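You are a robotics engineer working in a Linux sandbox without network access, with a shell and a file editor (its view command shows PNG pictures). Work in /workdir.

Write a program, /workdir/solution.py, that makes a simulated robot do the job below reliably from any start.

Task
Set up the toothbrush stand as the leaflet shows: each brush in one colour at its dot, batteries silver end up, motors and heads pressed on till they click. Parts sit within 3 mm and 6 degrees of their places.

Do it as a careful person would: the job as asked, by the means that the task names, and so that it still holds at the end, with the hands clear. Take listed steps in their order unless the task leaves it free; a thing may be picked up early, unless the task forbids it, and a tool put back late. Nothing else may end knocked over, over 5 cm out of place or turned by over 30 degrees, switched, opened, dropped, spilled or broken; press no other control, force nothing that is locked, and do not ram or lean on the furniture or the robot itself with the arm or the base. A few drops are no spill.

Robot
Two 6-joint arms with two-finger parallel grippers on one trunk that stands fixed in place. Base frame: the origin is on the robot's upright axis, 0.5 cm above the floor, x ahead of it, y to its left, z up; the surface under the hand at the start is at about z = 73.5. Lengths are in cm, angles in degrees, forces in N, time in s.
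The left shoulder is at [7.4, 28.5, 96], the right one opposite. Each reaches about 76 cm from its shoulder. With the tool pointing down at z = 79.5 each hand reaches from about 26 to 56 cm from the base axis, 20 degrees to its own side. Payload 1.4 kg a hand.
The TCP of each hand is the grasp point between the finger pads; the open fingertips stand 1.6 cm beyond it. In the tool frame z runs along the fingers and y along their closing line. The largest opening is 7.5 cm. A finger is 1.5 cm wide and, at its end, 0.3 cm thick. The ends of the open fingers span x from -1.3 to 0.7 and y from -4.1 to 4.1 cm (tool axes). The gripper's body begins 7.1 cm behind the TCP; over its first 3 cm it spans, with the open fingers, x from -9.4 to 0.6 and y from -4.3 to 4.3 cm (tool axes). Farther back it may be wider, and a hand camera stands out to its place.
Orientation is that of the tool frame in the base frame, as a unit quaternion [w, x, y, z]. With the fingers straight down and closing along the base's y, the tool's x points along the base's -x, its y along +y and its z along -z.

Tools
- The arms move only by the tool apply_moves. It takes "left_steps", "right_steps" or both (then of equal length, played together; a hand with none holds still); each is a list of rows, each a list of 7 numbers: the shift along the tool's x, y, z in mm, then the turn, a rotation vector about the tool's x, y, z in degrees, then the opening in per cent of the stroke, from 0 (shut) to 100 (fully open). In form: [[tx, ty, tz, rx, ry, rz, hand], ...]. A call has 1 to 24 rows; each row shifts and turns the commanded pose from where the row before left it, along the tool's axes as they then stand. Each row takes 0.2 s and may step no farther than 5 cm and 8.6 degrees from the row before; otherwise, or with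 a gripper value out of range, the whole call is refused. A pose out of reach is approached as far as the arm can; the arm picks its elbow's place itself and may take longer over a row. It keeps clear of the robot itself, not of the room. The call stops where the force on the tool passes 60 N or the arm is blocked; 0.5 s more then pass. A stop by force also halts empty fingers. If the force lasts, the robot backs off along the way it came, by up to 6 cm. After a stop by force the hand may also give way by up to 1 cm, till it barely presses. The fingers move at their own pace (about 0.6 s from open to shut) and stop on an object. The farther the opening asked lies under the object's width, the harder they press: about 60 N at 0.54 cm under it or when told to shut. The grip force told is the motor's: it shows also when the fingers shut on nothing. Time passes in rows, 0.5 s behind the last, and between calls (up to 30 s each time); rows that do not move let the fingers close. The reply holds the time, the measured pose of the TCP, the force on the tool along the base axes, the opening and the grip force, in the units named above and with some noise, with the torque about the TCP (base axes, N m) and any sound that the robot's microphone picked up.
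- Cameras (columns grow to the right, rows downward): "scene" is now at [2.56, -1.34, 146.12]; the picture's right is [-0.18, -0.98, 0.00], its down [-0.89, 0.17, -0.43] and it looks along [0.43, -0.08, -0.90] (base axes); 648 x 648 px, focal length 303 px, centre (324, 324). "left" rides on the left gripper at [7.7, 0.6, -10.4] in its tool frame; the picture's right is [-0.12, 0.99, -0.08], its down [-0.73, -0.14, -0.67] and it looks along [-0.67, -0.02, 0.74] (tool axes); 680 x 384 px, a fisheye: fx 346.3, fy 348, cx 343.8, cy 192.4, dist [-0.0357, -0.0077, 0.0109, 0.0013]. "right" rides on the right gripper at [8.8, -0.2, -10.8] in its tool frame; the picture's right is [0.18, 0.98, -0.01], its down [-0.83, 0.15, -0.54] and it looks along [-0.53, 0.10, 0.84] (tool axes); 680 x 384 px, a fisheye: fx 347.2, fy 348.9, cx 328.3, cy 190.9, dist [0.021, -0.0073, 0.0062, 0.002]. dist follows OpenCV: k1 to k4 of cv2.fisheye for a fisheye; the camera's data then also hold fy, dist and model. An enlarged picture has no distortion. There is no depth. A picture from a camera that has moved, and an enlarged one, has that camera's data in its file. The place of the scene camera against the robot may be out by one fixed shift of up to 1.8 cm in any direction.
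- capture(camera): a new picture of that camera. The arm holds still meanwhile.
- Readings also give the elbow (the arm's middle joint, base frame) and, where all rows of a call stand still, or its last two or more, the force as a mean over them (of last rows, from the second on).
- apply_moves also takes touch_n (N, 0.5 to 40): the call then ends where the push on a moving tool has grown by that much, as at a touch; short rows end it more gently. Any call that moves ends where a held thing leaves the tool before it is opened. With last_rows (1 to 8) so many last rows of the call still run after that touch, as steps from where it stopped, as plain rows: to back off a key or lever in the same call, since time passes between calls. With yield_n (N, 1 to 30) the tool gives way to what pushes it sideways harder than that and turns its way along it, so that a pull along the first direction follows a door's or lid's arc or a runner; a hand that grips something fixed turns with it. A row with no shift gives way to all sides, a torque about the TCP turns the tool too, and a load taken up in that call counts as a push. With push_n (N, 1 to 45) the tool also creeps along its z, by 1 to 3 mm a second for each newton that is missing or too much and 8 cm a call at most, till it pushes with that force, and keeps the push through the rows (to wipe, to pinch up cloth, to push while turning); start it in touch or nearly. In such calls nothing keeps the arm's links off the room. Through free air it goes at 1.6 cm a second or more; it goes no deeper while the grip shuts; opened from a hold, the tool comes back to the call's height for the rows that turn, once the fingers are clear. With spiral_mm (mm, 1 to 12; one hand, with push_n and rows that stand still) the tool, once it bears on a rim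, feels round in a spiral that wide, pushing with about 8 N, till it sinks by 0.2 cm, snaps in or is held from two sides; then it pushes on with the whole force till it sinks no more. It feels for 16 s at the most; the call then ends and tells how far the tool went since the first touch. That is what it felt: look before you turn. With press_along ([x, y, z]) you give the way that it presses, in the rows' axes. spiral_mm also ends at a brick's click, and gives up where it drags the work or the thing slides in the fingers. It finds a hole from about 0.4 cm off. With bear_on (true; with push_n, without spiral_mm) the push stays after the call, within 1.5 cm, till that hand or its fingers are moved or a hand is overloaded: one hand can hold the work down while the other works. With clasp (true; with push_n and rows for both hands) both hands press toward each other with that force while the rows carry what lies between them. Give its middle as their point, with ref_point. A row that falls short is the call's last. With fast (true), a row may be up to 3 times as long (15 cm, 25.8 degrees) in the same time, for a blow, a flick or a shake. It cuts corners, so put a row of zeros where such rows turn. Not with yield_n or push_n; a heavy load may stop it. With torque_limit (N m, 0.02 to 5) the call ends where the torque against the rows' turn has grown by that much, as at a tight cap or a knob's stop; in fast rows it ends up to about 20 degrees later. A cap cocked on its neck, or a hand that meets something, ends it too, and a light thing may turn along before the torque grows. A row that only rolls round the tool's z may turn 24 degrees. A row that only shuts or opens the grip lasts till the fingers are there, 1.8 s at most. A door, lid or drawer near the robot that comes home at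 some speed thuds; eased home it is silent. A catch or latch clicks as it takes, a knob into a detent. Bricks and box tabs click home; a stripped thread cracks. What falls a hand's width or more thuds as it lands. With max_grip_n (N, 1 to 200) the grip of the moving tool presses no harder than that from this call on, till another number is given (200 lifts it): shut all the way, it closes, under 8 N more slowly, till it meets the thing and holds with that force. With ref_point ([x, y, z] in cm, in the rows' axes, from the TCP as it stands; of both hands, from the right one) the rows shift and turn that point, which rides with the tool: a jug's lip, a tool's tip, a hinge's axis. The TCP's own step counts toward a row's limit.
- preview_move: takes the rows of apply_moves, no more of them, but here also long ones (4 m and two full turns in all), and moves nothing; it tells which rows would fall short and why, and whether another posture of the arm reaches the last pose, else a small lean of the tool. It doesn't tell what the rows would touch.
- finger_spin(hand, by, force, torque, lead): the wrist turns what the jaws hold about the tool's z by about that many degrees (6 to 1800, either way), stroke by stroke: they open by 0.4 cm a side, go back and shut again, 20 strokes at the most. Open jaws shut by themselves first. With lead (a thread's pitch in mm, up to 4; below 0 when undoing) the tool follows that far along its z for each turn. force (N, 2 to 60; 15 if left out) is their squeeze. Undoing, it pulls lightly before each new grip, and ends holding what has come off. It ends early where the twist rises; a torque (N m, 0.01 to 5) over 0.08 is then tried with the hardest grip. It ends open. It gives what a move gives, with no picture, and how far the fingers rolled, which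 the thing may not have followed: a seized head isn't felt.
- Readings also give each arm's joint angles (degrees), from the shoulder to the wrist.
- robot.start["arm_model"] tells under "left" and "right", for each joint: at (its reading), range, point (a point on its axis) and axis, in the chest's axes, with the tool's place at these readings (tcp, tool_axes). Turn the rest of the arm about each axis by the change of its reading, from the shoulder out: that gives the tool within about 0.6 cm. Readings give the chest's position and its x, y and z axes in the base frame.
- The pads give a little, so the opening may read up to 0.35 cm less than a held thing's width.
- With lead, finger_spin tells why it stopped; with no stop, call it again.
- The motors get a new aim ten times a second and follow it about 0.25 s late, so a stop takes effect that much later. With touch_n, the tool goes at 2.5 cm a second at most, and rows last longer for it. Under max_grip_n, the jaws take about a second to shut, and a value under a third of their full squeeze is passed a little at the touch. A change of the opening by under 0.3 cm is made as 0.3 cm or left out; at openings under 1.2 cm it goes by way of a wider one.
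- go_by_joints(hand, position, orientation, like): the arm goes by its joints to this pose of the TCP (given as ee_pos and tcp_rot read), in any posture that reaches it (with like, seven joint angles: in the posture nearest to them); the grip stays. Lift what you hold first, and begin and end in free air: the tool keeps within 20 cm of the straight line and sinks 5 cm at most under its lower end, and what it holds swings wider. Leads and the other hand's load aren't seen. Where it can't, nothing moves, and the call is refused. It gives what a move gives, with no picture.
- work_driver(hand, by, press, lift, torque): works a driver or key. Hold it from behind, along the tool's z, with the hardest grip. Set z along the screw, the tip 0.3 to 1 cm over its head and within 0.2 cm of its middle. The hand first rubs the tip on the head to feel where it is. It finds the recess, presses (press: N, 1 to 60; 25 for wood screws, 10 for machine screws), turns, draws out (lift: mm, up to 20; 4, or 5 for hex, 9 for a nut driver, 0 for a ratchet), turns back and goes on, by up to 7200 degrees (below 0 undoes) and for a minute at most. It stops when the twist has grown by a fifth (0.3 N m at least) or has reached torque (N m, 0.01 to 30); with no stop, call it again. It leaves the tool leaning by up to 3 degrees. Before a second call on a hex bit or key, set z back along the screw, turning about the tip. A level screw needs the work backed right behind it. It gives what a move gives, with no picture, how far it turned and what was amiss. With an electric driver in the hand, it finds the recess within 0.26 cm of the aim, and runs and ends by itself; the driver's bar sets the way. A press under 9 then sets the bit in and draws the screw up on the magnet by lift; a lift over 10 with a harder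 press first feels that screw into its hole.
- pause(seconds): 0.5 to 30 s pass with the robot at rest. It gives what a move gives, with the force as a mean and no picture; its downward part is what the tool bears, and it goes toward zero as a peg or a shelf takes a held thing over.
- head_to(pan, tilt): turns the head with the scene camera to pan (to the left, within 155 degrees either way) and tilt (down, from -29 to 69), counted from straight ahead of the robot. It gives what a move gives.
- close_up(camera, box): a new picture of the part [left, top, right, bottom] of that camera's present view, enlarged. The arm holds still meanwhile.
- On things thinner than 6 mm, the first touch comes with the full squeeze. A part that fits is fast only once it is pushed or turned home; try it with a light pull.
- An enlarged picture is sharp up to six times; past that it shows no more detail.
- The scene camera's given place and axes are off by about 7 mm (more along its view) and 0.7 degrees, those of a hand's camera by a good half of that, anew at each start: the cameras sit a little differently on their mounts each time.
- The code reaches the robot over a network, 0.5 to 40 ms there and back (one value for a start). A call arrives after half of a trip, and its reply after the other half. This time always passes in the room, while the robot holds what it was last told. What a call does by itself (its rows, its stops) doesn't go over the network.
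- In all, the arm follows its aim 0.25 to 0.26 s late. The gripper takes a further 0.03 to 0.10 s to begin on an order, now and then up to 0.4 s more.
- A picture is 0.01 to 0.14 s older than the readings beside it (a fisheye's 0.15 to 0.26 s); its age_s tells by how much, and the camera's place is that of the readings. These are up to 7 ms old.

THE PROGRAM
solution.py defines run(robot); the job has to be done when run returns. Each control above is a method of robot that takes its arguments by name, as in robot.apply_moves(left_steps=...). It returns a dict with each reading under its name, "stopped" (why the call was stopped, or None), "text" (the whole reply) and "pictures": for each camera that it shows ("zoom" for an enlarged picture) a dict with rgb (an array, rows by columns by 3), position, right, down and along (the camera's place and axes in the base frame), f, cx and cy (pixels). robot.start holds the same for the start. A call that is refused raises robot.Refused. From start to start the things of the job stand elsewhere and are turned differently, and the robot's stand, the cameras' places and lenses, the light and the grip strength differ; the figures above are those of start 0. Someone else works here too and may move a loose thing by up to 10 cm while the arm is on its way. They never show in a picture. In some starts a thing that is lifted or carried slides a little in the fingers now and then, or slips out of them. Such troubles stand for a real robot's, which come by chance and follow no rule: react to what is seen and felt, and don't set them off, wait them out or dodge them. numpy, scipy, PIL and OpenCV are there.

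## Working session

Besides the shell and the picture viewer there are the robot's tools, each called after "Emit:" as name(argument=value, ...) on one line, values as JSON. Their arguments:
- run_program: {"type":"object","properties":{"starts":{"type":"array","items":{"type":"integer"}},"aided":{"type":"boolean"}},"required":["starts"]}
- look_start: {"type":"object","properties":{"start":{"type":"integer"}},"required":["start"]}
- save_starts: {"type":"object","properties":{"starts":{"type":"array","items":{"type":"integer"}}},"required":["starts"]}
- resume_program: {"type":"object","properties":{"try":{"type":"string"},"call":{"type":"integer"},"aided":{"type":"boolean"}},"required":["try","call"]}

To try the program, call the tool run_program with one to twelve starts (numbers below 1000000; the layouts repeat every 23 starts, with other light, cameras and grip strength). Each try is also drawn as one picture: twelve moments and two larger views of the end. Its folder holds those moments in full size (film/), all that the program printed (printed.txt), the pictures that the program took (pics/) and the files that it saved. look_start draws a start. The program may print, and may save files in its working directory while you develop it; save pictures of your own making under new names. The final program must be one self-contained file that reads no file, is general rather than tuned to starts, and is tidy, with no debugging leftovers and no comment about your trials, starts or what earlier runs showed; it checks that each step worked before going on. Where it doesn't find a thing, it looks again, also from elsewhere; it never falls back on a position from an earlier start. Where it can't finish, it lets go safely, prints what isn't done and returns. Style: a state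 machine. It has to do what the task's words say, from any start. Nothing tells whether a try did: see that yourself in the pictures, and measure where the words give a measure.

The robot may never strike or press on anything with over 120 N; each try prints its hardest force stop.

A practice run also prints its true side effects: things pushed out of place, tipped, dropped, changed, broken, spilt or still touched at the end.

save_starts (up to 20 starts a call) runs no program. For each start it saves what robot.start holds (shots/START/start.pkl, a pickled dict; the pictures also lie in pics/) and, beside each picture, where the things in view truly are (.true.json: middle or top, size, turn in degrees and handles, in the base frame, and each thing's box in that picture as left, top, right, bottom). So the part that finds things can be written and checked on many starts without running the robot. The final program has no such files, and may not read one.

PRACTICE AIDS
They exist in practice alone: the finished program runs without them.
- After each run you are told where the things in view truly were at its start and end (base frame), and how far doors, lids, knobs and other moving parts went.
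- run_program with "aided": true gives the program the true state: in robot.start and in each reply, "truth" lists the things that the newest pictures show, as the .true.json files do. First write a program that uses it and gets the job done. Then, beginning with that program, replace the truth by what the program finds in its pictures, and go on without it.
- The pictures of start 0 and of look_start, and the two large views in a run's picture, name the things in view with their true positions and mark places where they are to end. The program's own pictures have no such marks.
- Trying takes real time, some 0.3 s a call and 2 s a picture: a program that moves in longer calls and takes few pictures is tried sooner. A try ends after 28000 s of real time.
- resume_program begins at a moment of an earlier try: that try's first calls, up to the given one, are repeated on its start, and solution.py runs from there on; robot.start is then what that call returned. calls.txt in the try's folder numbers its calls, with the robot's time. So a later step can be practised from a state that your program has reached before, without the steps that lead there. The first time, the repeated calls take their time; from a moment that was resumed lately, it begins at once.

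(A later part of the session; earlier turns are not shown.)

View /workdir/dev/a.png

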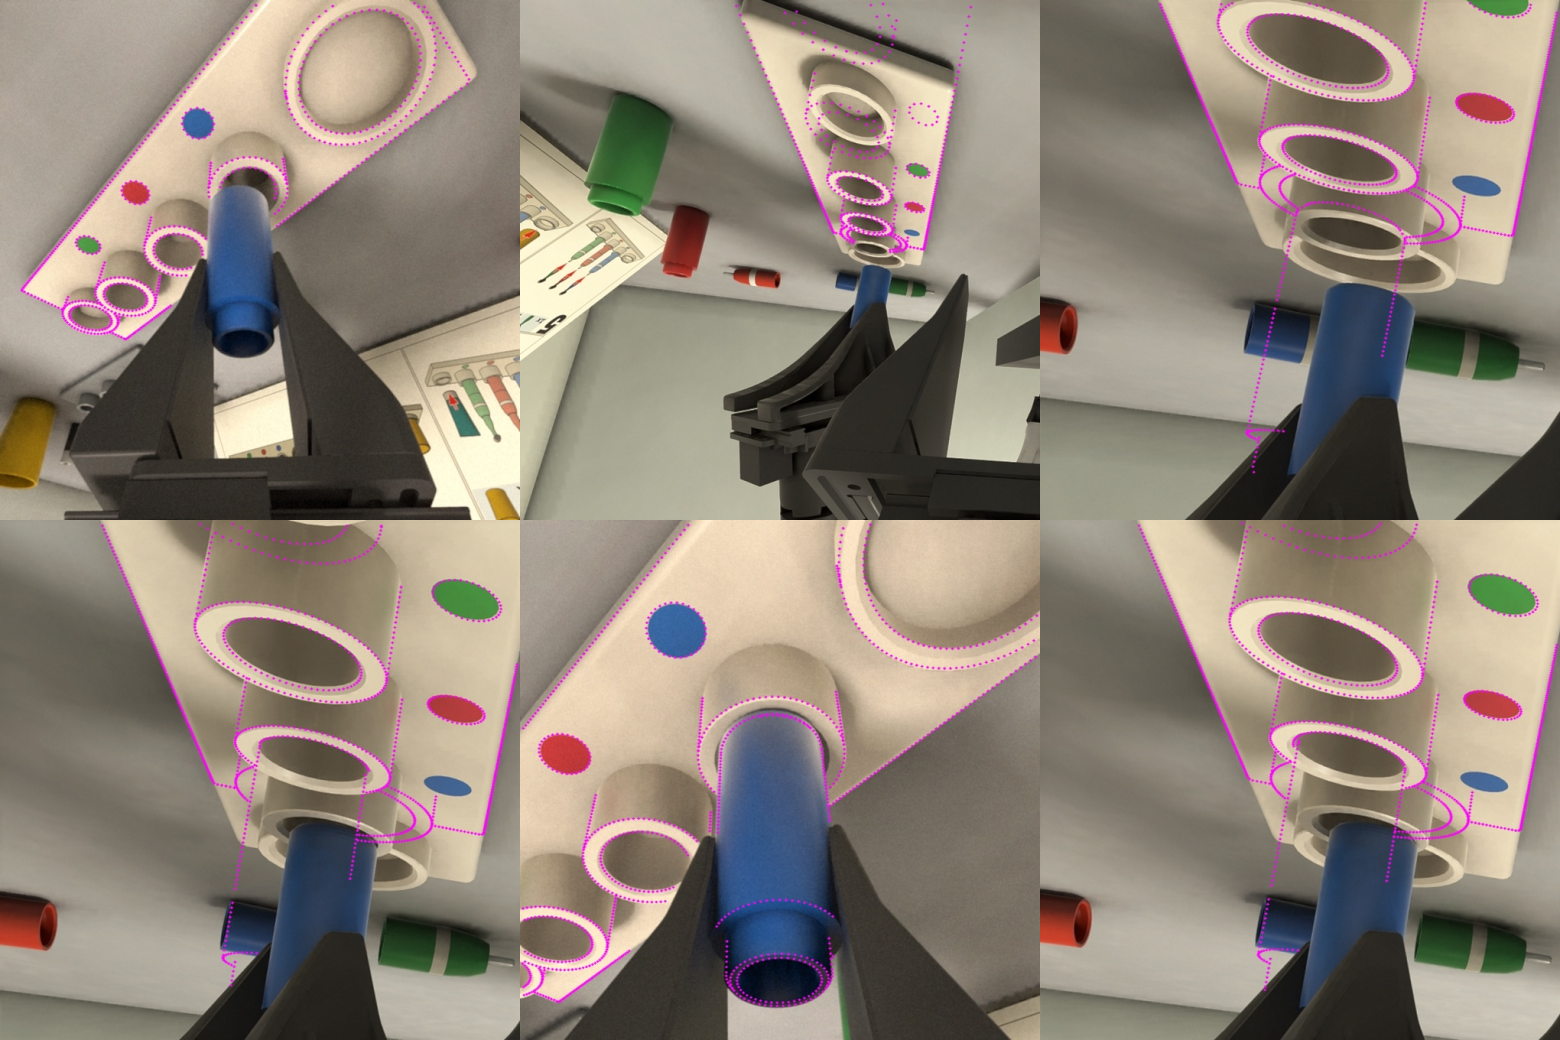

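```bash
cd /workdir && cat src/f_see.py && sed -n 1,425p src/b_vision.py
```

```text
# ---------------------------------------------------------- finding things

VIVID = ("red", "green", "blue", "teal", "yellow")
WIDE_STAGES = ((3, 10), (2, 8), (2, 6), (2, 4), (1, 3), (1, 2))


def paint_map(view):
    """For each pixel the vivid paint that it plainly shows, and the one that it may show; 0 stands for none."""
    if view.paints is None:
        tones = cv2.GaussianBlur(tone(LINEAR)[view.rgb], (0, 0), 0.9)
        light = tones.mean(2)
        hue = tones - light[..., None]
        plain = (light > np.percentile(light[::4, ::4], 30)) & (np.linalg.norm(hue, axis=2) < 0.4)
        hue -= np.median(np.vstack([hue[::4, ::4][plain[::4, ::4]], np.zeros(3)]), axis=0)
        ids = np.array([PAINT_ID[c] for c in VIVID])
        likeness = hue @ unit(PAINT_HUE[ids]).T.astype(np.float32)
        best = likeness.argmax(2)
        enough = 0.12 + 0.19 * np.linalg.norm(PAINT_HUE[ids], axis=1)
        view.paints = np.uint8([np.where(likeness.max(2) > share * enough[best], ids[best], 0) for share in (1, 0.45)])
    return view.paints


def blobs(mask, least=12):
    """The pixels (column, row) of each patch in a mask."""
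    _, labels, stats, _ = cv2.connectedComponentsWithStats(mask.astype(np.uint8))
    return [np.argwhere(labels[y:y + h, x:x + w] == i)[:, ::-1] + [x, y]
            for i, (x, y, w, h, area) in enumerate(stats) if i and area >= least]


def find_stand(view):
    """Tries the stand on each pair of coloured dots. Returns how many edges bear out the best try, and the stand."""
    dots, tries = [], []
    for colour in COLOURS:
        for pixels in blobs(paint_map(view)[0] == PAINT_ID[colour]):
            flat = view.on_level(pixels, TABLE + PLATE_TOP)
            small, large = 2 * np.sqrt(np.abs(np.linalg.eigvalsh(np.cov(flat[:, :2].T))))
            if 0.3 < small and large < min(1.25, 2.2 * small):
                dots.append((colour, flat.mean(0)))
    for ((ca, a), (cb, b)), (i, j) in itertools.product(itertools.permutations(dots, 2), ((0, 1), (1, 2), (0, 2))):
        scale = norm(b - a) / (SOCKET_X[j] - SOCKET_X[i])
        if ca != cb and 0.75 < scale < 1.25:
            colours = [next(c for c in COLOURS if c not in (ca, cb))] * 3
            colours[i], colours[j] = ca, cb
            pose = frame(about(2, bearing(b - a)), a) @ frame(p=-scale * np.array([SOCKET_X[i], DOT_Y, PLATE_TOP]))
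            stand = Stand(colours, pose, scale)
            outline = Outline(view, stand, (), 8, 2)
            tries.append((best_shift([outline], 2, 2)[1] * min(len(outline.P), 100), stand))
    given, best = view.pose, (0, None)
    for _, stand in sorted(tries, key=lambda t: -t[0])[:4]:
        fit = Fit().loosen(view, leeway(2, 4)).watch([view], [stand]).solve(WIDE_STAGES)
        merit = (fit.share(stand) - 0.5) * fit.support[id(stand)][0]
        view.pose, best = given, max(best, (merit, stand), key=lambda found: found[0])
    return best


def sight_stand(view, stand, others=(), reach=45):
    """Sets the view's pose by the stand. Returns how well that pins it down, or None where it doesn't."""
    given = view.pose
    if view.inside(view.project(stand.point([[x, 0, top] for x, _, _, top in RINGS]))).sum() >= 3:
        aim_view(view, [stand], others, reach, 3)
        fit = Fit().loosen(view, leeway(2, 6), given).watch([view], [stand], others).solve(WIDE_STAGES)
        log('sight', fit.support[id(stand)], difference(view.pose, given) / np.repeat([1, DEG], 3))  #DBG
        if fit.share(stand) > 0.5 and fit.support[id(stand)][0] > 60:
            return fit.spread(view)
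    view.pose = given
    return None


def fix_mount(arm, views):
    """Finds where the hand's camera really sits, from the fingers in its pictures."""
    found = []
    for view in views:
        seen = View(arm.lens | {"rgb": view.rgb}, view.mount)
        fingers, palm = Body(view.own.shapes[:4], np.eye(4)), Body(view.own.shapes[4:5], np.eye(4))
        aim_view(seen, [fingers], [palm], 30, 3)
        fit = Fit().loosen(seen, leeway(0.4, 0.12), view.mount).watch([seen], [fingers], [palm])
        share = fit.solve(((3, 14), *WIDE_STAGES)).share(fingers)
        found.append((share, difference(seen.pose, view.mount)))
    top = max(share for share, _ in found)
    fix = np.median([x for share, x in found if share > 0.8 * top], axis=0)
    log('mount', arm.side, np.array([share for share, _ in found]), fix / np.repeat([1, DEG], 3))  #DBG
    arm.mount_fix = nudged(arm.mount, fix) @ inv(arm.mount)


def carry(T, point):
    """How a point and its axes move when the frame T shifts (cm) and turns (degrees) along its own axes."""
    R = T[:3, :3]
    return np.block([[R, np.cross(R.T, point - T[:3, 3]).T * DEG], [0 * R, R * DEG]])


class Calibration:
    """Works out both arms' joint errors, and the stand's place and size, from sightings of the stand."""

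    def __init__(self, arms, stand):
        self.arms, self.stand, self.sightings = arms, stand, []

    def add(self, view, reach):
        spread = sight_stand(view, self.stand, reach=reach)
        if spread is not None:
            seen = inv(self.stand.pose) @ view.pose
            seen[:3, 3] /= self.stand.scale
            weight = np.linalg.inv(3 * spread + np.linalg.inv(leeway(0.05, 0.1)))
            self.sightings.append((view.arm, view.joints, view.slack, view.mount, seen, weight))

    def solve(self):
        stand, n = self.stand, len(ERROR_MEAN)
        x = np.r_[self.arms[0].errors, self.arms[1].errors, stand.pose[:3, 3], bearing(stand.pose[:3, 0]), stand.scale]
        mean = np.r_[ERROR_MEAN, ERROR_MEAN, x[-5:-3], TABLE, x[-2], 0.97]
        prior = np.diag(np.r_[ERROR_SIZE, ERROR_SIZE, 10, 10, 1, 1, 0.05] ** -2.0)
        for trust in (1e4, 1e3, 100, 30, 20, 20):
            H, g = prior.copy(), prior @ (mean - x)
            for arm, q, slack, mount, seen, weight in self.sightings:
                tool = arm.model(q, slack)
                modelled = tool @ arm.mount_fix @ mount
                measured = stand.pose @ frame(seen[:3, :3], seen[:3, 3] * stand.scale)
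                eye, lever = modelled[:3, 3], measured[:3, 3] - stand.pose[:3, 3]
                J = np.zeros((6, len(x)))
                own = J[:, n * self.arms.index(arm):]
                own[:, :18] = arm.kin.jacobian(q, eye) @ arm.error_terms(q, slack)
                own[:, 18:n] = np.c_[carry(tool, eye), carry(frame(p=arm.kin.base), eye)]
                J[:3, -5:-2], J[:, -2], J[:3, -1] = -np.eye(3), -np.r_[np.cross(UP, lever), UP], -lever / stand.scale
                miss = difference(measured, modelled)
                W = weight / (1 + miss @ weight @ miss / trust)
                H, g = H + J.T @ W @ J, g + J.T @ W @ miss
            x = x + np.linalg.solve(H, g)
            for i, arm in enumerate(self.arms):
                arm.set_errors(x[n * i:n * i + n])
            stand.pose, stand.scale = frame(about(2, x[-2]), x[-5:-2]), x[-1]
        log('calibration', len(self.sightings), x[-5:-2], x[-2] / DEG, '%.3f' % x[-1], 'sd', np.sqrt(np.diag(np.linalg.inv(H)))[-5:] * [1, 1, 1, 57, 100], x[:6], x[n:n + 6])  #DBG


# ------------------------------------------------------------------ shapes

PAINT = {"table": (140, 140, 140), "red": (190, 40, 38), "green": (48, 135, 52), "blue": (42, 90, 180),
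         "yellow": (205, 155, 28), "teal": (32, 145, 135), "white": (225, 225, 220),
         "silver": (185, 185, 185), "black": (42, 42, 42), "robot": (62, 62, 62), "grey": (125, 125, 128),
         "steel": (140, 140, 140)}
PAINT_ID = {name: i for i, name in enumerate(PAINT)}
LINEAR = ((np.arange(256) / 255) ** 2.2).astype(np.float32)


def tone(light):
    """Log colour, in which brightness and colour cast only add a constant."""
    return np.log(light + 0.004) / 2.2


PAINT_LOG = tone(LINEAR[np.array(list(PAINT.values()))])
PAINT_LIGHT = PAINT_LOG.mean(1)
PAINT_HUE = PAINT_LOG - PAINT_LIGHT[:, None]


def oval(a, b, h, count=16):
    phi = np.arange(count) * 2 * math.pi / count
    return np.stack([a * np.cos(phi), b * np.sin(phi), h + 0 * phi], 1)


class Lathe:
    """A surface of revolution. The profile runs (radius, height, paint) with the material on its left."""

    def __init__(self, profile, at=None):
        self.at = np.eye(4) if at is None else at
        self.back = inv(self.at)
        self.pts = np.array([p[:2] for p in profile], float)
        self.paint = np.array([PAINT_ID[p[2]] for p in profile[:-1]])
        run = np.diff(self.pts, axis=0)
        self.length = np.linalg.norm(run, axis=1)
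        self.run = run / self.length[:, None]
        self.normal = np.stack([self.run[:, 1], -self.run[:, 0]], 1)
        low, high = self.pts[:, 1].min(), self.pts[:, 1].max()
        self.middle = apply(self.at, [0, 0, (low + high) / 2])
        self.reach = math.hypot(self.pts[:, 0].max(), (high - low) / 2)
        self.lumps = [(apply(self.at, np.vstack([oval(a[0], *a), oval(b[0], *b)])), paint)
                      for a, b, paint in zip(self.pts, self.pts[1:], self.paint) if b[1] > a[1] + 0.2]

    def edges(self, eye, step):
        """Points and tangents on the lines that an eye would see as edges, hidden or not."""
        e = apply(self.back, eye)
        rho, toward = math.hypot(e[0], e[1]), math.atan2(e[1], e[0])
        points, tangents = [np.zeros((0, 3))], [np.zeros((0, 3))]
        last = len(self.paint) - 1
        for i, (r, h) in enumerate(self.pts):
            if r < 1e-3:
                continue
            count = max(8, 4 * round(math.pi * r / step / 2))
            phi = toward + (np.arange(count) + 0.5) * 2 * math.pi / count
            a, b = max(i - 1, 0), min(i, last)
            fa, fb = (n[0] * (rho * np.cos(phi - toward) - r) + n[1] * (e[2] - h) > 0
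                      for n in self.normal[[a, b]])
            sharp = self.paint[a] != self.paint[b] or self.normal[a] @ self.run[b] < -0.8 or last == 0
            phi = phi[(fa | fb) if sharp else (fa != fb)]
            points.append(np.stack([r * np.cos(phi), r * np.sin(phi), h + 0 * phi], 1))
            tangents.append(np.stack([-np.sin(phi), np.cos(phi), 0 * phi], 1))
        for (r, h), n, run, length in zip(self.pts, self.normal, self.run, self.length):
            count = round(length / step)
            if abs(n[0]) * rho < 1e-3 or count == 0:
                continue
            c = (r - n[1] * (e[2] - h) / n[0]) / rho
            if abs(c) < 0.98 and n[0] > 0:
                t = (np.arange(count)[:, None] + 0.5) * length / count
                for phi in (toward + math.acos(c), toward - math.acos(c)):
                    way = run[0] * heading(phi) + run[1] * UP
                    points.append(r * heading(phi) + h * UP + t * way)
                    tangents.append(np.tile(way, (count, 1)))
        return apply(self.at, np.vstack(points)), np.vstack(tangents) @ self.at[:3, :3].T

    def cast(self, eye, rays):
        """Distance, paint and surface normal where each ray first meets the surface."""
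        e, d = apply(self.back, eye), rays @ self.at[:3, :3]
        nr, nh = self.normal.T
        r0, h0 = self.pts[:-1].T
        k = nr * r0 + nh * (h0 - e[2])
        dd, ed, dz = (d[:, :2] ** 2).sum(1)[:, None], (d[:, :2] @ e[:2])[:, None], d[:, 2:]
        ee = e[:2] @ e[:2]
        a = nr * nr * dd - (nh * dz) ** 2
        b = nr * nr * ed + k * nh * dz
        disc = b * b - a * (nr * nr * ee - k * k)
        root = np.sqrt(np.maximum(disc, 0))
        a = np.where(np.abs(a) < 1e-12, 1e-12, a)
        best = np.full(a.shape, np.inf)
        for t in ((-b - root) / a, (-b + root) / a):
            dr = np.sqrt(np.maximum(ee + t * (2 * ed + t * dd), 0)) - r0
            dh = e[2] + t * dz - h0
            along = dr * self.run[:, 0] + dh * self.run[:, 1]
            ok = (t > 0) & (along >= 0) & (along <= self.length) & (np.abs(dr * nr + dh * nh) < 1e-4)
            best = np.where(ok & (t < best), t, best)
        which = best.argmin(1)
        t = best[np.arange(len(d)), which]
        out = unit(e[:2] + np.where(np.isfinite(t), t, 0)[:, None] * d[:, :2])
        return t, self.paint[which], np.c_[out * nr[which, None], nh[which]] @ self.at[:3, :3].T


class Hull:
    """A convex solid of one paint."""

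    def __init__(self, points, paint, creases=False):
        self.pts = np.array(points, float)
        hull = ConvexHull(self.pts)
        self.planes, self.paint = hull.equations, PAINT_ID[paint]
        pairs = [(f, g, *np.delete(hull.simplices[f], k)) for f in range(len(self.planes))
                 for k, g in enumerate(hull.neighbors[f]) if f < g]
        self.pairs = np.array(pairs)
        bend = (self.planes[self.pairs[:, 0], :3] * self.planes[self.pairs[:, 1], :3]).sum(1)
        self.sharp = (bend < 0.6) & creases
        self.middle = (self.pts.min(0) + self.pts.max(0)) / 2
        self.reach = np.linalg.norm(self.pts - self.middle, axis=1).max()
        self.lumps = [(self.pts, self.paint)]

    def edges(self, eye, step):
        front = self.planes[:, :3] @ eye + self.planes[:, 3] > 0
        fa, fb = front[self.pairs[:, 0]], front[self.pairs[:, 1]]
        points, tangents = [np.zeros((0, 3))], [np.zeros((0, 3))]
        for i, j in self.pairs[(fa != fb) | (fa & self.sharp), 2:]:
            run = self.pts[j] - self.pts[i]
            count = round(norm(run) / step + 0.2)
            points.append(self.pts[i] + (np.arange(count)[:, None] + 0.5) / max(count, 1) * run)
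            tangents.append(np.tile(unit(run), (count, 1)))
        return np.vstack(points), np.vstack(tangents)

    def cast(self, eye, rays):
        slope = rays @ self.planes[:, :3].T
        slope = np.where(np.abs(slope) < 1e-12, 1e-12, slope)
        t = -(self.planes[:, :3] @ eye + self.planes[:, 3]) / slope
        enter = np.where(slope < 0, t, -np.inf)
        which = enter.argmax(1)
        near, far = enter.max(1), np.where(slope > 0, t, np.inf).min(1)
        return (np.where((near < far) & (near > 0), near, np.inf), np.full(len(rays), self.paint),
                self.planes[which, :3])


class Body:
    """Shapes at a pose, at some scale."""

    def __init__(self, shapes, pose, scale=1.0):
        self.shapes, self.pose, self.scale = shapes, pose, scale

    def point(self, local):
        return apply(self.pose, np.asarray(local, float) * self.scale)

    def local(self, P):
        return apply(inv(self.pose), P) / self.scale

    def edges(self, eye, step):
        found = [s.edges(self.local(eye), step / self.scale) for s in self.shapes]
        return self.point(np.vstack([f[0] for f in found])), np.vstack([f[1] for f in found]) @ self.pose[:3, :3].T


def cast(bodies, eye, rays):
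    """For each ray: distance, paint, upward part of the normal and index of the body that it meets."""
    depth = np.full(len(rays), np.inf)
    paint, level, owner = np.zeros(len(rays), int), np.ones(len(rays)), np.full(len(rays), -1)
    for k, body in enumerate(bodies):
        e, d = body.local(eye), rays @ body.pose[:3, :3]
        for shape in body.shapes:
            m = shape.middle - e
            near = np.flatnonzero(m @ m - np.maximum(d @ m, 0) ** 2 < shape.reach ** 2)
            if len(near):
                t, p, n = shape.cast(e, d[near])
                first = t * body.scale < depth[near]
                i = near[first]
                depth[i], paint[i], owner[i] = t[first] * body.scale, p[first], k
                level[i] = n[first] @ body.pose[2, :3]
    return depth, paint, level, owner


# ---------------------------------------------------------------- pictures

def camera_pose(picture):
    u, _, vt = np.linalg.svd(np.array([picture["right"], picture["down"], picture["along"]]).T)
    return frame(u @ vt, picture["position"])


class View:
    """A picture with its lens and the best known pose of its camera."""

    def __init__(self, picture, pose=None):
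        self.rgb = picture["rgb"]
        self.size = np.array(self.rgb.shape[1::-1])
        self.f = np.array([picture["f"], picture.get("fy", picture["f"])], float)
        self.centre = np.array([picture["cx"], picture["cy"]]) - 0.5
        self.dist = picture.get("dist") if picture.get("model") == "fisheye" else None
        self.pose = camera_pose(picture) if pose is None else pose
        self.levels, self.glimpses, self.robot = {}, {}, []
        self.paints = self.open = self.dark = None

    @property
    def eye(self):
        return self.pose[:3, 3]

    @property
    def screens(self):
        """The bodies of the robot that stood in the picture."""
        return self.robot

    def bent(self, theta):
        k, t = self.dist, theta * theta
        return theta * (1 + t * (k[0] + t * (k[1] + t * (k[2] + t * k[3]))))

    def project(self, P):
        c = (np.asarray(P, float) - self.eye) @ self.pose[:3, :3]
        if self.dist is None:
            return c[..., :2] / np.maximum(c[..., 2:], 1e-3) * self.f + self.centre
        r = np.maximum(np.linalg.norm(c[..., :2], axis=-1, keepdims=True), 1e-9)
        return c[..., :2] / r * self.bent(np.arctan2(r, c[..., 2:])) * self.f + self.centre

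    def rays(self, uv):
        m = (np.asarray(uv, float) - self.centre) / self.f
        if self.dist is None:
            return unit(np.concatenate([m, np.ones_like(m[..., :1])], -1)) @ self.pose[:3, :3].T
        r = np.maximum(np.linalg.norm(m, axis=-1, keepdims=True), 1e-9)
        table = np.linspace(0, 1.4, 400)
        theta = np.interp(r, self.bent(table), table)
        return np.concatenate([m / r * np.sin(theta), np.cos(theta)], -1) @ self.pose[:3, :3].T

    def on_level(self, uv, z):
        d = self.rays(uv)
        return self.eye + d * (z - self.eye[2]) / np.minimum(d[..., 2:], -1e-3)

    def inside(self, uv, margin=0):
        return ((uv >= margin) & (uv <= self.size - 1 - margin)).all(-1)

    def pixel_size(self, P):
        """The length that one pixel covers at the point P."""
        side = unit(np.cross(P - self.eye, self.pose[:3, 1]))
        return 0.01 / max(norm(self.project(P + 0.01 * side) - self.project(P)), 1e-6)

    def level(self, k):
        """The smoothed picture in linear light at 1/k of its size."""
        if k not in self.levels:
            image = LINEAR[self.rgb]
            if k > 1:
                h, w = image.shape[0] // k, image.shape[1] // k
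                image = cv2.resize(image[:h * k, :w * k], (w, h), interpolation=cv2.INTER_AREA)
            self.levels[k] = cv2.GaussianBlur(image, (0, 0), 0.8 if k == 1 else 0.6)
        return self.levels[k]

    def sample(self, uv, k=1):
        at = ((uv + 0.5) / k - 0.5).astype(np.float32)
        flat = at.reshape(len(at), -1, 2)
        got = cv2.remap(self.level(k), flat, None, cv2.INTER_LINEAR, borderMode=cv2.BORDER_REPLICATE)
        return got.reshape(*uv.shape[:-1], 3)


class Outline:
    """The edges of one body that a view should show, each with the step in colour expected across it."""

    def __init__(self, view, body, others=(), spacing=6.0, side=1.5, clear=5.0):
        self.view, self.body = view, body
        pixel = view.pixel_size(body.point(body.shapes[0].middle))
        P, T = body.edges(view.eye, spacing * pixel)
        index = np.flatnonzero(view.inside(view.project(P), 3))
        P, T = P[index], T[index]
        uv = view.project(P)
        t = unit(view.project(P + 0.01 * T) - uv)
        n = np.stack([-t[:, 1], t[:, 0]], 1)
        steps = np.array([side, -side, clear, -clear])[:, None, None]
        rays = np.vstack([unit(P - view.eye), view.rays(uv + steps * n).reshape(-1, 3)])
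        depth, paint, level, owner = (a.reshape(5, -1) for a in cast([body, *view.screens, *others], view.eye, rays))
        away = np.linalg.norm(P - view.eye, axis=1)
        seen = (depth[0] > away - 0.06) & ~((owner[1:] > 0) & (depth[1:] < away - 0.15)).any(0)
        seen &= (owner[1:3] == 0).any(0)
        hue = PAINT_HUE[paint[1]] - PAINT_HUE[paint[2]]
        shade = PAINT_LIGHT[paint] + 0.3 * np.maximum(level, 0)
        light = shade[1] - shade[2] + 0.1 * np.clip(np.minimum(depth[2], 1e3) - np.minimum(depth[1], 1e3), -1, 1)
        size = np.linalg.norm(hue, axis=1)
        tinted = size > 0.3
        seen &= tinted | (np.abs(light) > 0.04) | (paint[1] != paint[2])
        probe = np.where(tinted[:, None], hue / np.maximum(size, 0.3)[:, None] ** 2, np.sign(light)[:, None] / 3)
        self.index, self.P, self.normal = index[seen], P[seen], n[seen]
        self.tinted, self.probe = tinted[seen], probe[seen].astype(np.float32)
        self.either = np.where(tinted | (np.abs(light) > 0.5), 0.0, np.where(paint[1] == paint[2], 0.25, 0.7))[seen]
        self.knee = np.where(tinted, 0.3, np.clip(0.2 * np.abs(light), 0.04, 0.2))[seen]
        self.paints = paint[1:3, seen].T

    def likeness(self, step):
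        """How much steps in log colour, of shape (edges, n, 3), look like the expected ones; 1 is a fair likeness."""
        g = np.einsum("ijk,ik->ij", step, self.probe)
        return np.maximum(g, -self.either[:, None] * g) / self.knee[:, None]

    def scores(self, uv, k):
        """The edges' mean strength, 0 to 1, for each of many placements; uv has the shape (edges, placements, 2)."""
        across = 1.2 * k * self.normal[:, None]
        g = self.likeness(tone(self.view.sample(uv + across, k)) - tone(self.view.sample(uv - across, k)))
        return (g * g / (1 + g * g) * self.view.inside(uv)).mean(0)

    def match(self, k, reach):
        """The offsets along each normal to the three likeliest edges within reach pixels, and their strengths.
        Gloss washes a part's colour out toward its rim, so a sharp step of any colour counts for something."""
        count = math.ceil(reach / k * 2) + 10
        offsets = np.arange(-count, count + 1) * k / 2
        line = self.view.project(self.P)[:, None] + offsets[:, None] * self.normal[:, None]
        along = self.normal[:, None, ::-1] * [1.5 * k, -1.5 * k]
        rgb = sum(self.view.sample(line + s * along, k) for s in (-1, 0, 1)) / 3
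        steps, rises = (a[:, 4:] - a[:, :-4] for a in (tone(rgb), rgb))
        step, sizes = steps[:, 6:-6], np.linalg.norm(steps, axis=2) + 1e-6
        size = sizes[:, 6:-6]
        sharp = 1 - sum(np.clip((step * s).sum(2) / size ** 2, 0, 1) for s in (steps[:, :-12], steps[:, 12:])) / 2
        grain = 0.02 + 2 * np.percentile(sizes, 15)
        g = np.maximum(self.likeness(step) * np.minimum(1.3 * sharp, 1), 1.2 * np.tanh((sharp * size / grain) ** 2 / 2))
        power = g * g / (1 + g * g) * (size >= sizes[:, 5:-7]) * (size > sizes[:, 7:-5])
        rows, best = np.arange(len(g))[:, None], np.argsort(-power * np.exp(-0.5 * (offsets[8:-8] / reach) ** 2))[:, :3]
        slope = np.einsum("ijlk,ijk->ijl", rises[rows[..., None], best[..., None] + np.arange(3, 10)], rises[rows, best + 6])
        top = slope[..., 1:-1].argmax(2)
        a, b, c = (slope[rows, range(3), top + i] for i in range(3))
        fine = np.clip((c - a) / np.maximum(2 * (2 * b - a - c), 1e-9), -1, 1)
        return offsets[best + 8] + (top - 2 + fine) * k / 2, power[rows, best]

    def gradient(self):
        """Pixels along each normal for a shift of the edge's point."""
        base = self.view.project(self.P)
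        return np.stack([((self.view.project(self.P + 0.01 * e) - base) * self.normal).sum(1) / 0.01
                         for e in np.eye(3)], 1)


# ----------------------------------------------------------------- fitting

def leeway(shift, turn, axes=None):
    """The information matrix of a pose known to within shift (cm) and turn (degrees) along some axes."""
    sigma = np.r_[np.broadcast_to(shift, 3), np.broadcast_to(turn, 3) * DEG]
    A = np.kron(np.eye(2), np.eye(3) if axes is None else axes)
    return A @ np.diag(sigma ** -2.0) @ A.T


def best_shift(outlines, reach, k):
    """The shift in pixels, within reach, that lays the outlines best on their picture, and its score."""
    ticks = np.arange(-round(reach / k), round(reach / k) + 1) * float(k)
    grid = np.stack(np.meshgrid(ticks, ticks), -1).reshape(-1, 2)
    outlines = [o for o in outlines if len(o.P)]
    if not outlines:
        return np.zeros(2), 0.0
    score = sum(len(o.P) * o.scores(o.view.project(o.P)[:, None] + grid, k) for o in outlines)
    score /= sum(len(o.P) for o in outlines)
    best = (score * (1 - 0.15 * (grid ** 2).sum(1) / reach ** 2)).argmax()
    return grid[best], float(score[best])


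def aim_view(view, bodies, others, reach, k):
    """Turns the view's camera so that the bodies fall on their edges; reach is in pixels."""
    outlines = [Outline(view, b, [o for o in (*bodies, *others) if o is not b], 2.5 * k, 0.8 * k) for b in bodies]
    shift, score = best_shift(outlines, reach, k)
    if score > 0:
        uv = view.project(np.vstack([o.P for o in outlines])).mean(0)
        view.pose = frame(turn_onto(view.rays(uv + shift), view.rays(uv)) @ view.pose[:3, :3], view.eye)
    return score


def narrowing(view, point, reach, count=4):
    """Stages (coarseness, reach in pixels) for a fit that starts up to reach (cm) off at a point."""
    pixel = view.pixel_size(point)
    last = 2.0 if pixel > 0.03 else 3.0
    return [(1 if r < 5 else 2, r) for r in np.geomspace(max(reach / pixel, last + 1), last, count)]


class Fit:
    """Lays bodies on their edges in some views, by moving the bodies and cameras that are set free."""

    def __init__(self):
        self.free, self.pairs = [], []
        self.support, self.cover = {}, None

    def loosen(self, item, information, prior=None):
        self.free.append((item, item.pose.copy() if prior is None else prior, information))
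        return self

    def watch(self, views, bodies, others=()):
        for view, body in itertools.product(views, bodies):
            self.pairs.append((view, body, [o for o in (*bodies, *others) if o is not body]))
        return self

    def solve(self, stages=((4, 12), (2, 6), (2, 4), (1, 3), (1, 2))):
        slot = {id(item): 6 * i for i, (item, _, _) in enumerate(self.free)}
        for k, reach in stages:
            rows, offsets, powers, spans = [np.zeros((0, 6 * len(self.free)))], [np.zeros((0, 3))], [np.zeros((0, 3))], []
            for view, body, others in self.pairs:
                outline = Outline(view, body, others, spacing=3.0 + 1.5 * k, side=0.7 + 0.6 * k)
                spans.append((body, len(outline.P)))
                if not len(outline.P):
                    continue
                offset, power = outline.match(k, reach)
                g = outline.gradient()
                J = np.zeros((len(g), 6 * len(self.free)))
                for item, sign in ((body, 1), (view, -1)):
                    if id(item) in slot:
                        J[:, slot[id(item)]:][:, :6] = sign * np.c_[g, np.cross(outline.P - item.pose[:3, 3], g)]
                rows.append(J)
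                offsets.append(offset)
                powers.append(power)
            J, offsets, powers = np.vstack(rows), np.vstack(offsets), np.vstack(powers)
            prior = block_diag(*[info for _, _, info in self.free])
            pull = prior @ np.concatenate([difference(at, item.pose) for item, at, _ in self.free])
            x = np.zeros(len(pull))
            for width in np.geomspace(0.7 * reach, 0.5 * k, 6):
                near = (1 + ((offsets - (J @ x)[:, None]) / width) ** 2) ** -1.5
                pick = range(len(J)), (near * powers ** 2).argmax(1)
                offset, power, w = offsets[pick], powers[pick], (near * powers)[pick] / k ** 2
                H = (J.T * w) @ J + prior
                x = np.linalg.solve(H, (J.T * w) @ offset + pull)
            for item, _, _ in self.free:
                item.pose = nudged(item.pose, x[slot[id(item)]:][:6])
        self.cover = np.linalg.inv(H)
        good = (np.abs(offset - J @ x) < 0.55 * reach) & (power > 0.3)
        self.support, start = {}, 0
        for body, count in spans:
            self.support[id(body)] = self.support.get(id(body), 0) + np.array([good[start:start + count].sum(), count])
            start += count
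        return self

    def share(self, body):
        """The share of the body's expected edges that the pictures bear out."""
        good, count = self.support[id(body)]
        return good / max(count, 15)

    def spread(self, item):
        i = 6 * [id(f[0]) for f in self.free].index(id(item))
        return self.cover[i:i + 6, i:i + 6]
```

```bash
cd /workdir && cat src/h_plan.py; grep -h " sight \[" runs/02[0-3]_*/log.txt | sed 's/.*sight \[ *\([0-9]*\) *\([0-9]*\)\].*/\1 \2/' | awk '{r=int($1/$2*20)/20; h[r]++} END{for(k in h) print k,h[k]}' | sort -n | tr '\n' ';'
```

```text
# ---------------------------------------------------------------- planning

PINCHES = ((-0.4, 0.3, 0), (-0.3, 0.7, 0.15), (-0.1, 1.1, 0.5), (0, 1.35, 2))   # tool x and z of a grip point, its cost
HOVER = 5.0
REGRASP_COST = 3.5
LONGEST_LEVER = 12.0    # with a longer one the wrist is too soft to press, and the part is taken anew


class World:
    """All that is known to be on the table."""

    def __init__(self, stand):
        self.stand, self.stand_lost, self.leaflet, self.holder = stand, False, [], []
        self.parts = [Part(kind, colour) for colour, kinds in KINDS_OF.items() for kind in kinds
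                      for _ in range(3 if kind is BATTERY else 1)]
        self.marks = []     # points where the table has been seen to bear something
        self.walls = np.zeros(len(WALL_WAYS))
        self.daring = 0     # how much of the margin to the walls and the leaflet is given up, to get at a part

    def widen(self, centres, radii):
        """Notes that some balls lie clear of the walls."""
        self.walls = np.maximum(self.walls, (centres @ WALL_WAYS.T + np.reshape(radii, (-1, 1))).max(0))

    @property
    def table(self):
        return self.stand.pose[2, 3]

    def standing(self, but=None):
        """The parts whose places are known, and that no hand holds."""
        return [p for p in self.parts if p.state not in ("missing", "held") and p is not but]

    def column(self, socket):
        """The parts that have been put on one socket, from the bottom up."""
        return sorted((p for p in self.parts if p.socket == socket and p.state in ("placed", "home")),
                      key=lambda p: p.kind.seat)

    def sockets_for(self, part):
        if part.kind is BATTERY:
            return [i for i in range(3) if [p.kind for p in self.column(i)] == [HANDLE]]
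        if part.colour not in COLOURS:
            return [3 if part.kind is BEAKER else 4]
        socket = self.stand.colours.index(part.colour)
        below = [p for p in self.column(socket) if p.state == "home"]
        return [socket] if len(below) == (HANDLE, BATTERY, MOTOR, HEAD).index(part.kind) else []

    def home(self, part, socket):
        """The part's pose once it is home."""
        foot = self.stand.point([RINGS[socket][0], ROW_Y, part.kind.seat])
        for below in self.column(socket):
            if below.kind is not BATTERY and below is not part:
                foot = below.point((part.kind.seat - below.kind.seat) * UP)
        return frame(self.stand.pose[:3, :3], foot)

    def off_home(self, part):
        """How far a part is shifted and turned from home, leaving out any spin that doesn't show."""
        home = self.home(part, part.socket)
        tilt = turn_onto(home[:3, 2], part.axis)
        spin, period = bearing(home[:3, :3].T @ tilt.T @ part.pose[:3, 0]), part.kind.period * DEG
        return np.r_[(part.pose - home)[:3, 3], rotvec(tilt)[:2], period and (spin + period / 2) % period - period / 2]

    def refind_stand(self, view):
        """If a view shows the stand, takes it and all that is on it to be there."""
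        (merit, found), stand, before = find_stand(view), self.stand, self.stand.pose
        log('refind', merit, found and found.pose[:3, 3])  #DBG
        if merit > 10:
            foot = view.on_level(view.project(found.pose[:3, 3]), self.table)
            stand.pose, self.stand_lost = frame(found.pose[:3, :3], foot), False
            Fit().loosen(stand, leeway([2, 2, 1e-3], [1e-3, 1e-3, 4])).watch([view], [stand]).solve(WIDE_STAGES)
            for part in self.standing():
                if part.state != "loose":
                    part.pose = stand.pose @ inv(before) @ part.pose

    def space(self, other=None, but=None):
        stand, space = self.stand, Space(self.table, other, self.walls + 4 * self.daring)
        space.box(stand.pose, stand.scale * np.array([30, 9.5, PLATE_TOP]))
        for x, _, outer, top in RINGS:
            space.cylinder(frame(p=stand.point([x, ROW_Y, 0])), stand.scale * outer, stand.scale * top)
        for part in self.standing(but):
            space.part(part)
        for spot in self.holder:
            space.cylinder(frame(p=[*spot[:2], self.table]), 4, 2.2)
        for sheet in self.leaflet:
            space.box(sheet.pose @ frame(p=[8, 0, 0]), (16, sheet.scale + 1.5 - self.daring, LEAFLET_SLANT * sheet.scale + 1))
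        return space

    def spots(self, part):
        """Places on the table with room to set the part down, spread over the middle."""
        grid = np.array(list(itertools.product(range(24, 62, 2), range(-42, 43, 2))), float)
        inside = (np.c_[grid, np.ones(len(grid))] @ ConvexHull(self.marks).equations.T).max(1) < -1
        points = np.c_[grid, np.full(len(grid), self.table + 1)]
        room = self.space(but=part).distances(points, np.full(len(grid), 7.0)) + 7
        for spot in self.holder:
            room = np.minimum(room, np.linalg.norm(grid - spot[:2], axis=1) - 9)
        chosen = []
        for i in np.argsort(np.abs(grid[:, 1]) / 12 - room):
            if inside[i] and room[i] > 3 + part.kind.radius and all(norm(grid[i] - c) > 7 for c in chosen):
                chosen.append(grid[i])
        return [np.r_[c, self.table] for c in chosen[:20]]


@dataclass
class Grasps:
    """Ways to hold a part. Those of one group are the same hold, since the part looks the same from them."""
    tool: np.ndarray    # the tool's poses in the part's axes
    pinch: np.ndarray   # the grip points in the tool's axes
    width: np.ndarray
    cost: np.ndarray
    group: np.ndarray

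    @classmethod
    def every(cls, part, grips):
        kind, rows, groups = part.kind, [], {}
        for (height, width, cost, spins), (x, z, price), angle in itertools.product(grips, PINCHES, range(-135, 136, 5)):
            if width < 1 and (z < 1 or abs(angle) > 45):    # on a shaft the fingertips have to stay above the shoulder
                continue
            if z > 1.2 and (part.upright or kind.radius > 1):   # the very tips are for thin parts that lie flat
                continue
            centre = part.scale * np.array([0, -0.35 if kind is HEAD and spins == (0, 180) else 0, height])
            spins = np.array(spins or range(0, 360, 10))
            for spin, tool in zip(spins, frame(leaning(spins * DEG, angle * DEG), centre) @ frame(p=[-x, 0, -z])):
                group = groups.setdefault((height, z, angle, spin % kind.period if kind.period else 0), len(groups))
                rows.append((tool, (x, 0, z), part.scale * width, cost + price + abs(angle - 8) / 30, group))
        return cls(*map(np.array, zip(*rows)))

    @classmethod
    def like(cls, part, hold, pinch, width):
        turns = frame(about(2, np.arange(0, 360, part.kind.period or 5) * DEG))
        n = len(turns)
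        return cls(turns @ inv(hold), np.tile(pinch, (n, 1)), np.full(n, width), np.zeros(n), np.zeros(n, int))

    def rate(self, arm, space, pose, lift, fine=False):
        """What it costs an arm to hold the part at a pose, and to rise from there, for each grasp."""
        T = pose @ self.tool
        q, room = arm.kin.inverse(T)
        high, room_above = arm.kin.inverse(raised(T, lift))
        room = np.minimum(room, room_above + 2 * DEG)
        ok = np.flatnonzero((room > 3 * DEG) & (np.abs(T[:, 2, 1]) < 0.4) & (np.abs(q[:, 0]) < 125 * DEG) & (T[:, 2, 2] < 0.1))
        costs, stretch = np.full(len(T), np.inf), (36 if fine else 24) * DEG / np.maximum(q[:, 2] - arm.kin.bend, DEG)
        for width in np.unique(self.width[ok]):
            i = ok[self.width[ok] == width]
            solids, floor = space.clearances(arm, q[i], min(width + 1.0, FULL_OPENING))
            if fine:
                solids = np.minimum(solids, space.clearances(arm, q[i], width - 0.2)[0])
            near = T[i, 0, 3] < 30
            if near.any():
                solids[near] = np.minimum(solids[near], space.clearances(arm, high[i[near]], min(width + 2.0, FULL_OPENING))[0])
            cost = (0.5 / np.maximum(solids, 0.05) + 0.12 / np.maximum(floor, 0.02) + (7 * DEG / room[i]) ** 2
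                    + 0.6 * q[i, 4] ** 2 + 0.08 * q[i, 5] ** 2 + stretch[i] ** 3
                    + 2.5 * space.hides(apply(pose, 2.5 * UP), (T[i] @ arm.mount)[:, :3, 3]))
            costs[i] = np.where((solids > 0.1) & (floor > 0.08), cost, np.inf)
        return costs

    def best(self, costs):
        """For each grasp the least cost in its group."""
        least = np.full(self.group.max() + 1, np.inf)
        np.minimum.at(least, self.group, costs)
        return least[self.group]


@dataclass
class Transfer:
    """One arm takes a part and sets it down: at its place on the stand if socket is given, else on the table."""
    cost: float
    part: Part
    arm: Arm
    grasp: np.ndarray       # the tool in the part's axes, when it takes the part
    pinch: np.ndarray
    width: float
    goal: np.ndarray        # the part's pose when it is set down
    socket: object
    skew: float             # how far the fingers swing a lying part round as they shut
    pecks: int = 0          # how often it has met the rim
    unsure: object = None   # the level direction in which its place was seen least well

    @property
    def start(self):
        """The tool's pose when it takes the part."""
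        return self.part.swung(self.skew) @ self.grasp

    @property
    def span(self):
        """The least opening that fits around the part then."""
        return (self.width + 2.5 * abs(math.sin(self.skew))) / math.cos(self.skew)


class Planner:
    """Finds the cheapest next leg for one part. If a hand holds the part, last is the leg that is under way."""

    def __init__(self, world, part, arms, last):
        self.world, self.part, self.skew = world, part, 0.0
        self.spaces = {arm: world.space(but=part) for arm in arms}
        for arm, space in self.spaces.items():
            space.arm(arm.other, arm.other.rest)
        self.first = self.every = Grasps.every(part, part.state == "placed" and part.kind.pressing or part.kind.grips)
        if part.state == "held":
            self.first = Grasps.like(part, last.arm.hold, last.pinch, last.width)
            self.takes = {last.arm: self.first.cost}
        else:
            for self.skew in np.radians((0,) if part.upright else (0, 20, -20, 35, -35)):
                self.takes = {arm: self.rate(self.first, arm, part.swung(self.skew), HOVER, part.state == "placed")
                              + self.first.cost for arm in arms}
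                if np.isfinite(list(self.takes.values())).any():
                    break
            if last:
                turned = np.linalg.norm((part.pose @ self.first.tool - last.arm.pose)[:, :3, :3], axis=(1, 2))
                self.takes[last.arm] -= 0.8 * np.exp(-(turned / 0.3) ** 2)

    def rate(self, grasps, arm, pose, lift, fine=False):
        costs = grasps.rate(arm, self.spaces[arm], pose, lift, fine)
        if fine and self.part.kind.tight:
            costs += 12 * np.minimum(wrist_lever(arm, pose @ grasps.tool, pose[:3, 3]) / LONGEST_LEVER, 1) ** 6
        for failed in self.part.failures:
            unlike = np.linalg.norm((pose @ grasps.tool - failed) * [1, 1, 1, 0.06], axis=(1, 2))
            costs += 2 * np.exp(-(unlike / 0.7) ** 2)
        return costs

    def transfer(self, cost, arm, i, goal, socket):
        first, part = self.first, self.part
        return Transfer(cost, part, arm, first.tool[i], first.pinch[i], first.width[i], goal, socket, self.skew)

    def legs(self, pose, socket, lift, then=0.0):
        """For each arm that can, its best way to set the part down at a pose, if what follows costs that much."""
        first, found = self.first, []
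        for arm, take in self.takes.items():
            if np.isfinite(take.min() + then):
                put = self.rate(first, arm, pose, lift, socket is not None)
                costs = take + first.best(put) + then
                i = costs.argmin()
                j = np.where(first.group == first.group[i], put, np.inf).argmin()
                found.append(self.transfer(costs[i], arm, i, pose @ first.tool[j] @ inv(first.tool[i]), socket))
        return [leg for leg in found if np.isfinite(leg.cost)]

    def rests(self, may_lie):
        """Poses in which the part can be left on the table, the upright ones first."""
        part, spots, period = self.part, self.world.spots(self.part), self.part.kind.period or 1
        poses = [frame(about(2, a * DEG), spot) for spot in spots for a in range(0, period, 45)]
        rolls = (0, 90, 180, 270) if part.kind is HEAD else (0,)
        for spot, course, roll in itertools.product(spots[:20 // len(rolls) + 3] if may_lie else (), range(0, 360, 30), rolls):
            poses.append(lying(part, spot + part.scale * part.kind.radius * UP, course * DEG, roll * DEG))
        return poses

    def amend(self):
        """The best hold on a part that is at its place, to turn it right or press it on."""
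        part = self.part
        return cheapest(self.transfer(take.min(), arm, take.argmin(), part.pose, part.socket) for arm, take in self.takes.items())

    def homeward(self):
        """The leg that takes the part home or, if that is cheaper, to where it can be taken anew."""
        world, part, every = self.world, self.part, self.every
        homes = {s: shifted(world.home(part, s), part.scale * part.kind.drop * UP) for s in world.sockets_for(part)}
        lift = part.kind.entry - part.kind.drop + 2.5
        found = [leg for socket, pose in homes.items() for leg in self.legs(pose, socket, lift)]
        detour = REGRASP_COST / min(part.kind.radius, 1)    # slim parts tip over more easily
        least = min(take.min() for take in self.takes.values())
        if homes and min([leg.cost for leg in found] + [np.inf]) > least + detour + 2:
            onward = {arm: every.cost + every.best(np.min([self.rate(every, arm, pose, lift, True) for pose in homes.values()], 0))
                      for arm in self.spaces}     # what it costs to get the part home from each hold
            for pose in self.rests(not part.upright) if np.isfinite(list(onward.values())).any() else ():
                rates = {arm: self.rate(every, arm, pose, HOVER) for arm in onward}
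                then = detour + min((rates[arm] + onward[arm]).min() for arm in onward)
                onward = {arm: np.minimum(onward[arm], every.cost + every.best(rates[arm]) + then) for arm in onward}
                if least + then < min([leg.cost for leg in found] + [np.inf]):
                    found += self.legs(pose, None, HOVER, then)
        return cheapest(found)

    def aside(self, shun=None):
        """The leg that leaves the part on the table, well away from the point to be shunned; upright if it can."""
        for may_lie in (False, True):
            poses = [pose for pose in self.rests(may_lie) if shun is None or norm(pose[:3, 3] - shun) > 16]
            leg = cheapest([leg for pose in poses for leg in self.legs(pose, None, HOVER)])
            if leg:
                return leg
        return None


def wrist_lever(arm, T, point):
    """The lever about the wrist of an upright force at a point, with the tool at T."""
    return np.linalg.norm((arm.kin.chain(arm.kin.inverse(T)[0])[2] - point)[..., :2], axis=-1)


def cheapest(legs):
    return min((leg for leg in legs if np.isfinite(leg.cost)), key=lambda leg: leg.cost, default=None)
0.3 3;0.4 3;0.45 11;0.5 4;0.55 4;0.6 3;0.65 6;0.7 25;0.75 26;0.8 90;0.85 225;0.9 265;0.95 62;
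```

```bash
cd /workdir; grep " sight \[" runs/02[0-3]_*/log.txt | sed 's/\(.*\)\/log.txt:\(\[[0-9]*\]\) sight \[ *\([0-9]*\) *\([0-9]*\)\]\(.*\)/\1 \2 \3 \4 \5/' | awk '$3/$4<0.68' | cut -c1-110; cat dev/ed.py; cat dev/t57.py | head -30
```

```text
runs/020_start3 [42] 256 409  [ 0.31  0.1  -0.07 -0.95  0.78  1.43]
runs/020_start3 [42] 138 297  [-0.86  0.68 -0.39 -2.76 -0.16  0.69]
runs/020_start3 [42] 104 194  [ 0.01  0.83 -1.7   3.09 -0.72  0.42]
runs/020_start3 [42] 257 409  [-0.12 -0.07 -0.34  0.38 -0.34  0.03]
runs/020_start3 [42] 134 294  [-0.42 -0.01  0.16  0.26 -0.67 -0.05]
runs/020_start3 [44] 347 710  [-0.19 -0.27 -0.02  0.15 -0.29 -0.03]
runs/020_start3 [46] 208 659  [ 1.96  0.96 -4.6  -1.31 -3.97 -3.59]
runs/020_start3 [48] 293 710  [-0.25  0.29  0.11 -0.28 -0.13 -0.74]
runs/020_start6 [42] 141 219  [-3.24 -0.37  0.28 -0.84 -2.87 -2.89]
runs/020_start8 [42] 144 325  [-0.1  -0.86 -0.69  0.35 -5.58 -1.02]
runs/022_start14 [42] 121 259  [-3.71  0.93 -1.23 -1.12  2.12 -3.76]
runs/022_start14 [42] 76 219  [0.37 1.32 0.76 2.13 4.61 1.38]
runs/022_start17 [42] 144 251  [ 4.44 -1.68  0.23 -1.09  0.4  -0.71]
runs/023_start21 [42] 229 429  [-1.1   1.56  2.08 -2.41  1.27  2.84]
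runs/023_start21 [42] 214 379  [-0.05  0.28  2.21 -0.95  2.37  3.07]
runs/023_start21 [42] 131 256  [-1.91 -1.07  0.57 -3.63 -2.44  2.29]
runs/023_start21 [42] 229 429  [ 0.1   1.63  0.79 -2.11  0.47 -0.96]
runs/023_start21 [42] 213 379  [ 0.14  0.87  0.99 -0.73  1.31 -0.69]
runs/023_start21 [42] 118 256  [-1.28 -0.84 -0.17 -1.18 -1.19 -0.89]
runs/023_start21 [54] 316 636  [ 2.51  1.78 -0.24 -2.67  0.75 -0.75]
runs/023_start21 [57] 333 719  [ 0.23  0.68 -0.01 -1.42 -0.24 -0.37]
runs/023_start21 [60] 315 639  [ 2.38  2.09 -0.32 -2.83  0.86 -0.42]
runs/023_start3 [42] 264 404  [ 0.33  0.26  0.32 -1.47  1.09  1.37]
runs/023_start3 [42] 129 296  [-1.89 -0.24 -0.91 -1.61 -1.84  1.21]
runs/023_start3 [42] 140 213  [-1.33  0.51 -0.72 -2.27 -1.19  1.25]
runs/023_start3 [42] 109 196  [ 0.53  1.43 -1.04  2.59  0.51  0.28]
runs/023_start3 [42] 265 404  [-0.11  0.13 -0.02 -0.1  -0.09 -0.18]
runs/023_start3 [42] 140 293  [-0.32  0.02  0.18  0.26 -0.46 -0.07]
runs/023_start3 [42] 142 212  [ 0.45  0.05 -0.47 -0.45  0.34 -0.2 ]
runs/023_start3 [44] 340 706  [-0.22  0.06 -0.32 -0.07 -0.74 -0.31]
runs/023_start3 [46] 276 569  [-0.42 -1.51 -2.26  1.93 -2.61  1.15]
runs/023_start3 [48] 208 686  [ 0.18  0.39  0.67 -1.46  0.72  0.04]
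def sub(f,*pairs):
    import glob
    p=glob.glob('/workdir/src/%s*.py'%f)[0]; s=open(p).read()
    for a,b in zip(pairs[::2],pairs[1::2]):
        assert s.count(a)==1,(s.count(a),a)
        s=s.replace(a,b)
    open(p,'w').write(s)
def block(f,start,end,new):
    import glob
    p=glob.glob('/workdir/src/%s*.py'%f)[0]; s=open(p).read()
    assert s.count(start)==1,(s.count(start),start)
    a=s.index(start); b=s.index(end,a+len(start)) if end else len(s)
    open(p,'w').write(s[:a]+new+s[b:])
# dry run of the planner and the router from a run's job.pkl (parts at their true places if missing)
exec(open('/workdir/dev/lib.py').read())
quiet()
def put(arm,q): arm.reading=arm.aim=arm.kin.forward(arm.joints_for(arm.kin.forward(q)))
for run in sys.argv[1:]:
    s=int(run.split('start')[1]); job=restore('/workdir/runs/%s/job.pkl'%run); w=job.world; t0=time.time(); out=[]
    w.leaflet=find_leaflet(job.views,w.stand)
    for p in w.parts: p.state='missing'; p.legs=p.presses=0
    job.count_parts(job.views); job.views=[]
    for p in w.parts:
        if p.state=='missing':
            out.append('MISSING %s'%p)
            k,c,m,yaw,tilt=next(x for x in true_parts(s) if x[0] is p.kind and x[1]==p.colour); p.scale=w.stand.scale; p.state='loose'; p.pose=frame(p=[*m[:2],w.table])
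    for step in STEPS:
        for _ in range(14):
            todo=[p for p in w.parts if p.kind in step and p.state in('loose','placed')]
            if not todo: break
            for w.daring in range(5):
                t=next(filter(None,itertools.chain(map(job.plan,todo),map(job.clear_way,todo))),None)
                if t: break
            if w.daring: out.append("dare%d"%w.daring)
            if not t:
                out.append('NONE:%s%s'%(todo[0],todo[0].middle[:2].round())); p=todo[0]; sk=(w.sockets_for(p) or [0])[0]; p.pose=w.home(p,sk); p.socket=sk; p.state='home'; continue
            p,arm=t.part,t.arm; arm.gap=t.span+1; arm.reply[arm.side+'_opening']=arm.gap
            r=w.space(arm.other).route(arm,job.above(arm,t.start,7))
            if t.cost>3 or t.socket is None or r is None: out.append('%s%s/%.0f%s%s'%(p.kind.name[:2],arm.side[0].upper(),t.cost,'' if t.socket is not None else '>' if t.goal[2,2]>.9 else '>_','NOROUTE'*(r is None)))
            p.pose=t.goal
            if t.socket is not None: p.pose=w.home(p,t.socket); p.socket=t.socket; p.state='home'
    print(run,'%.0fs'%(time.time()-t0),*out,resource.getrusage(0).ru_maxrss//1024,flush=True)
```

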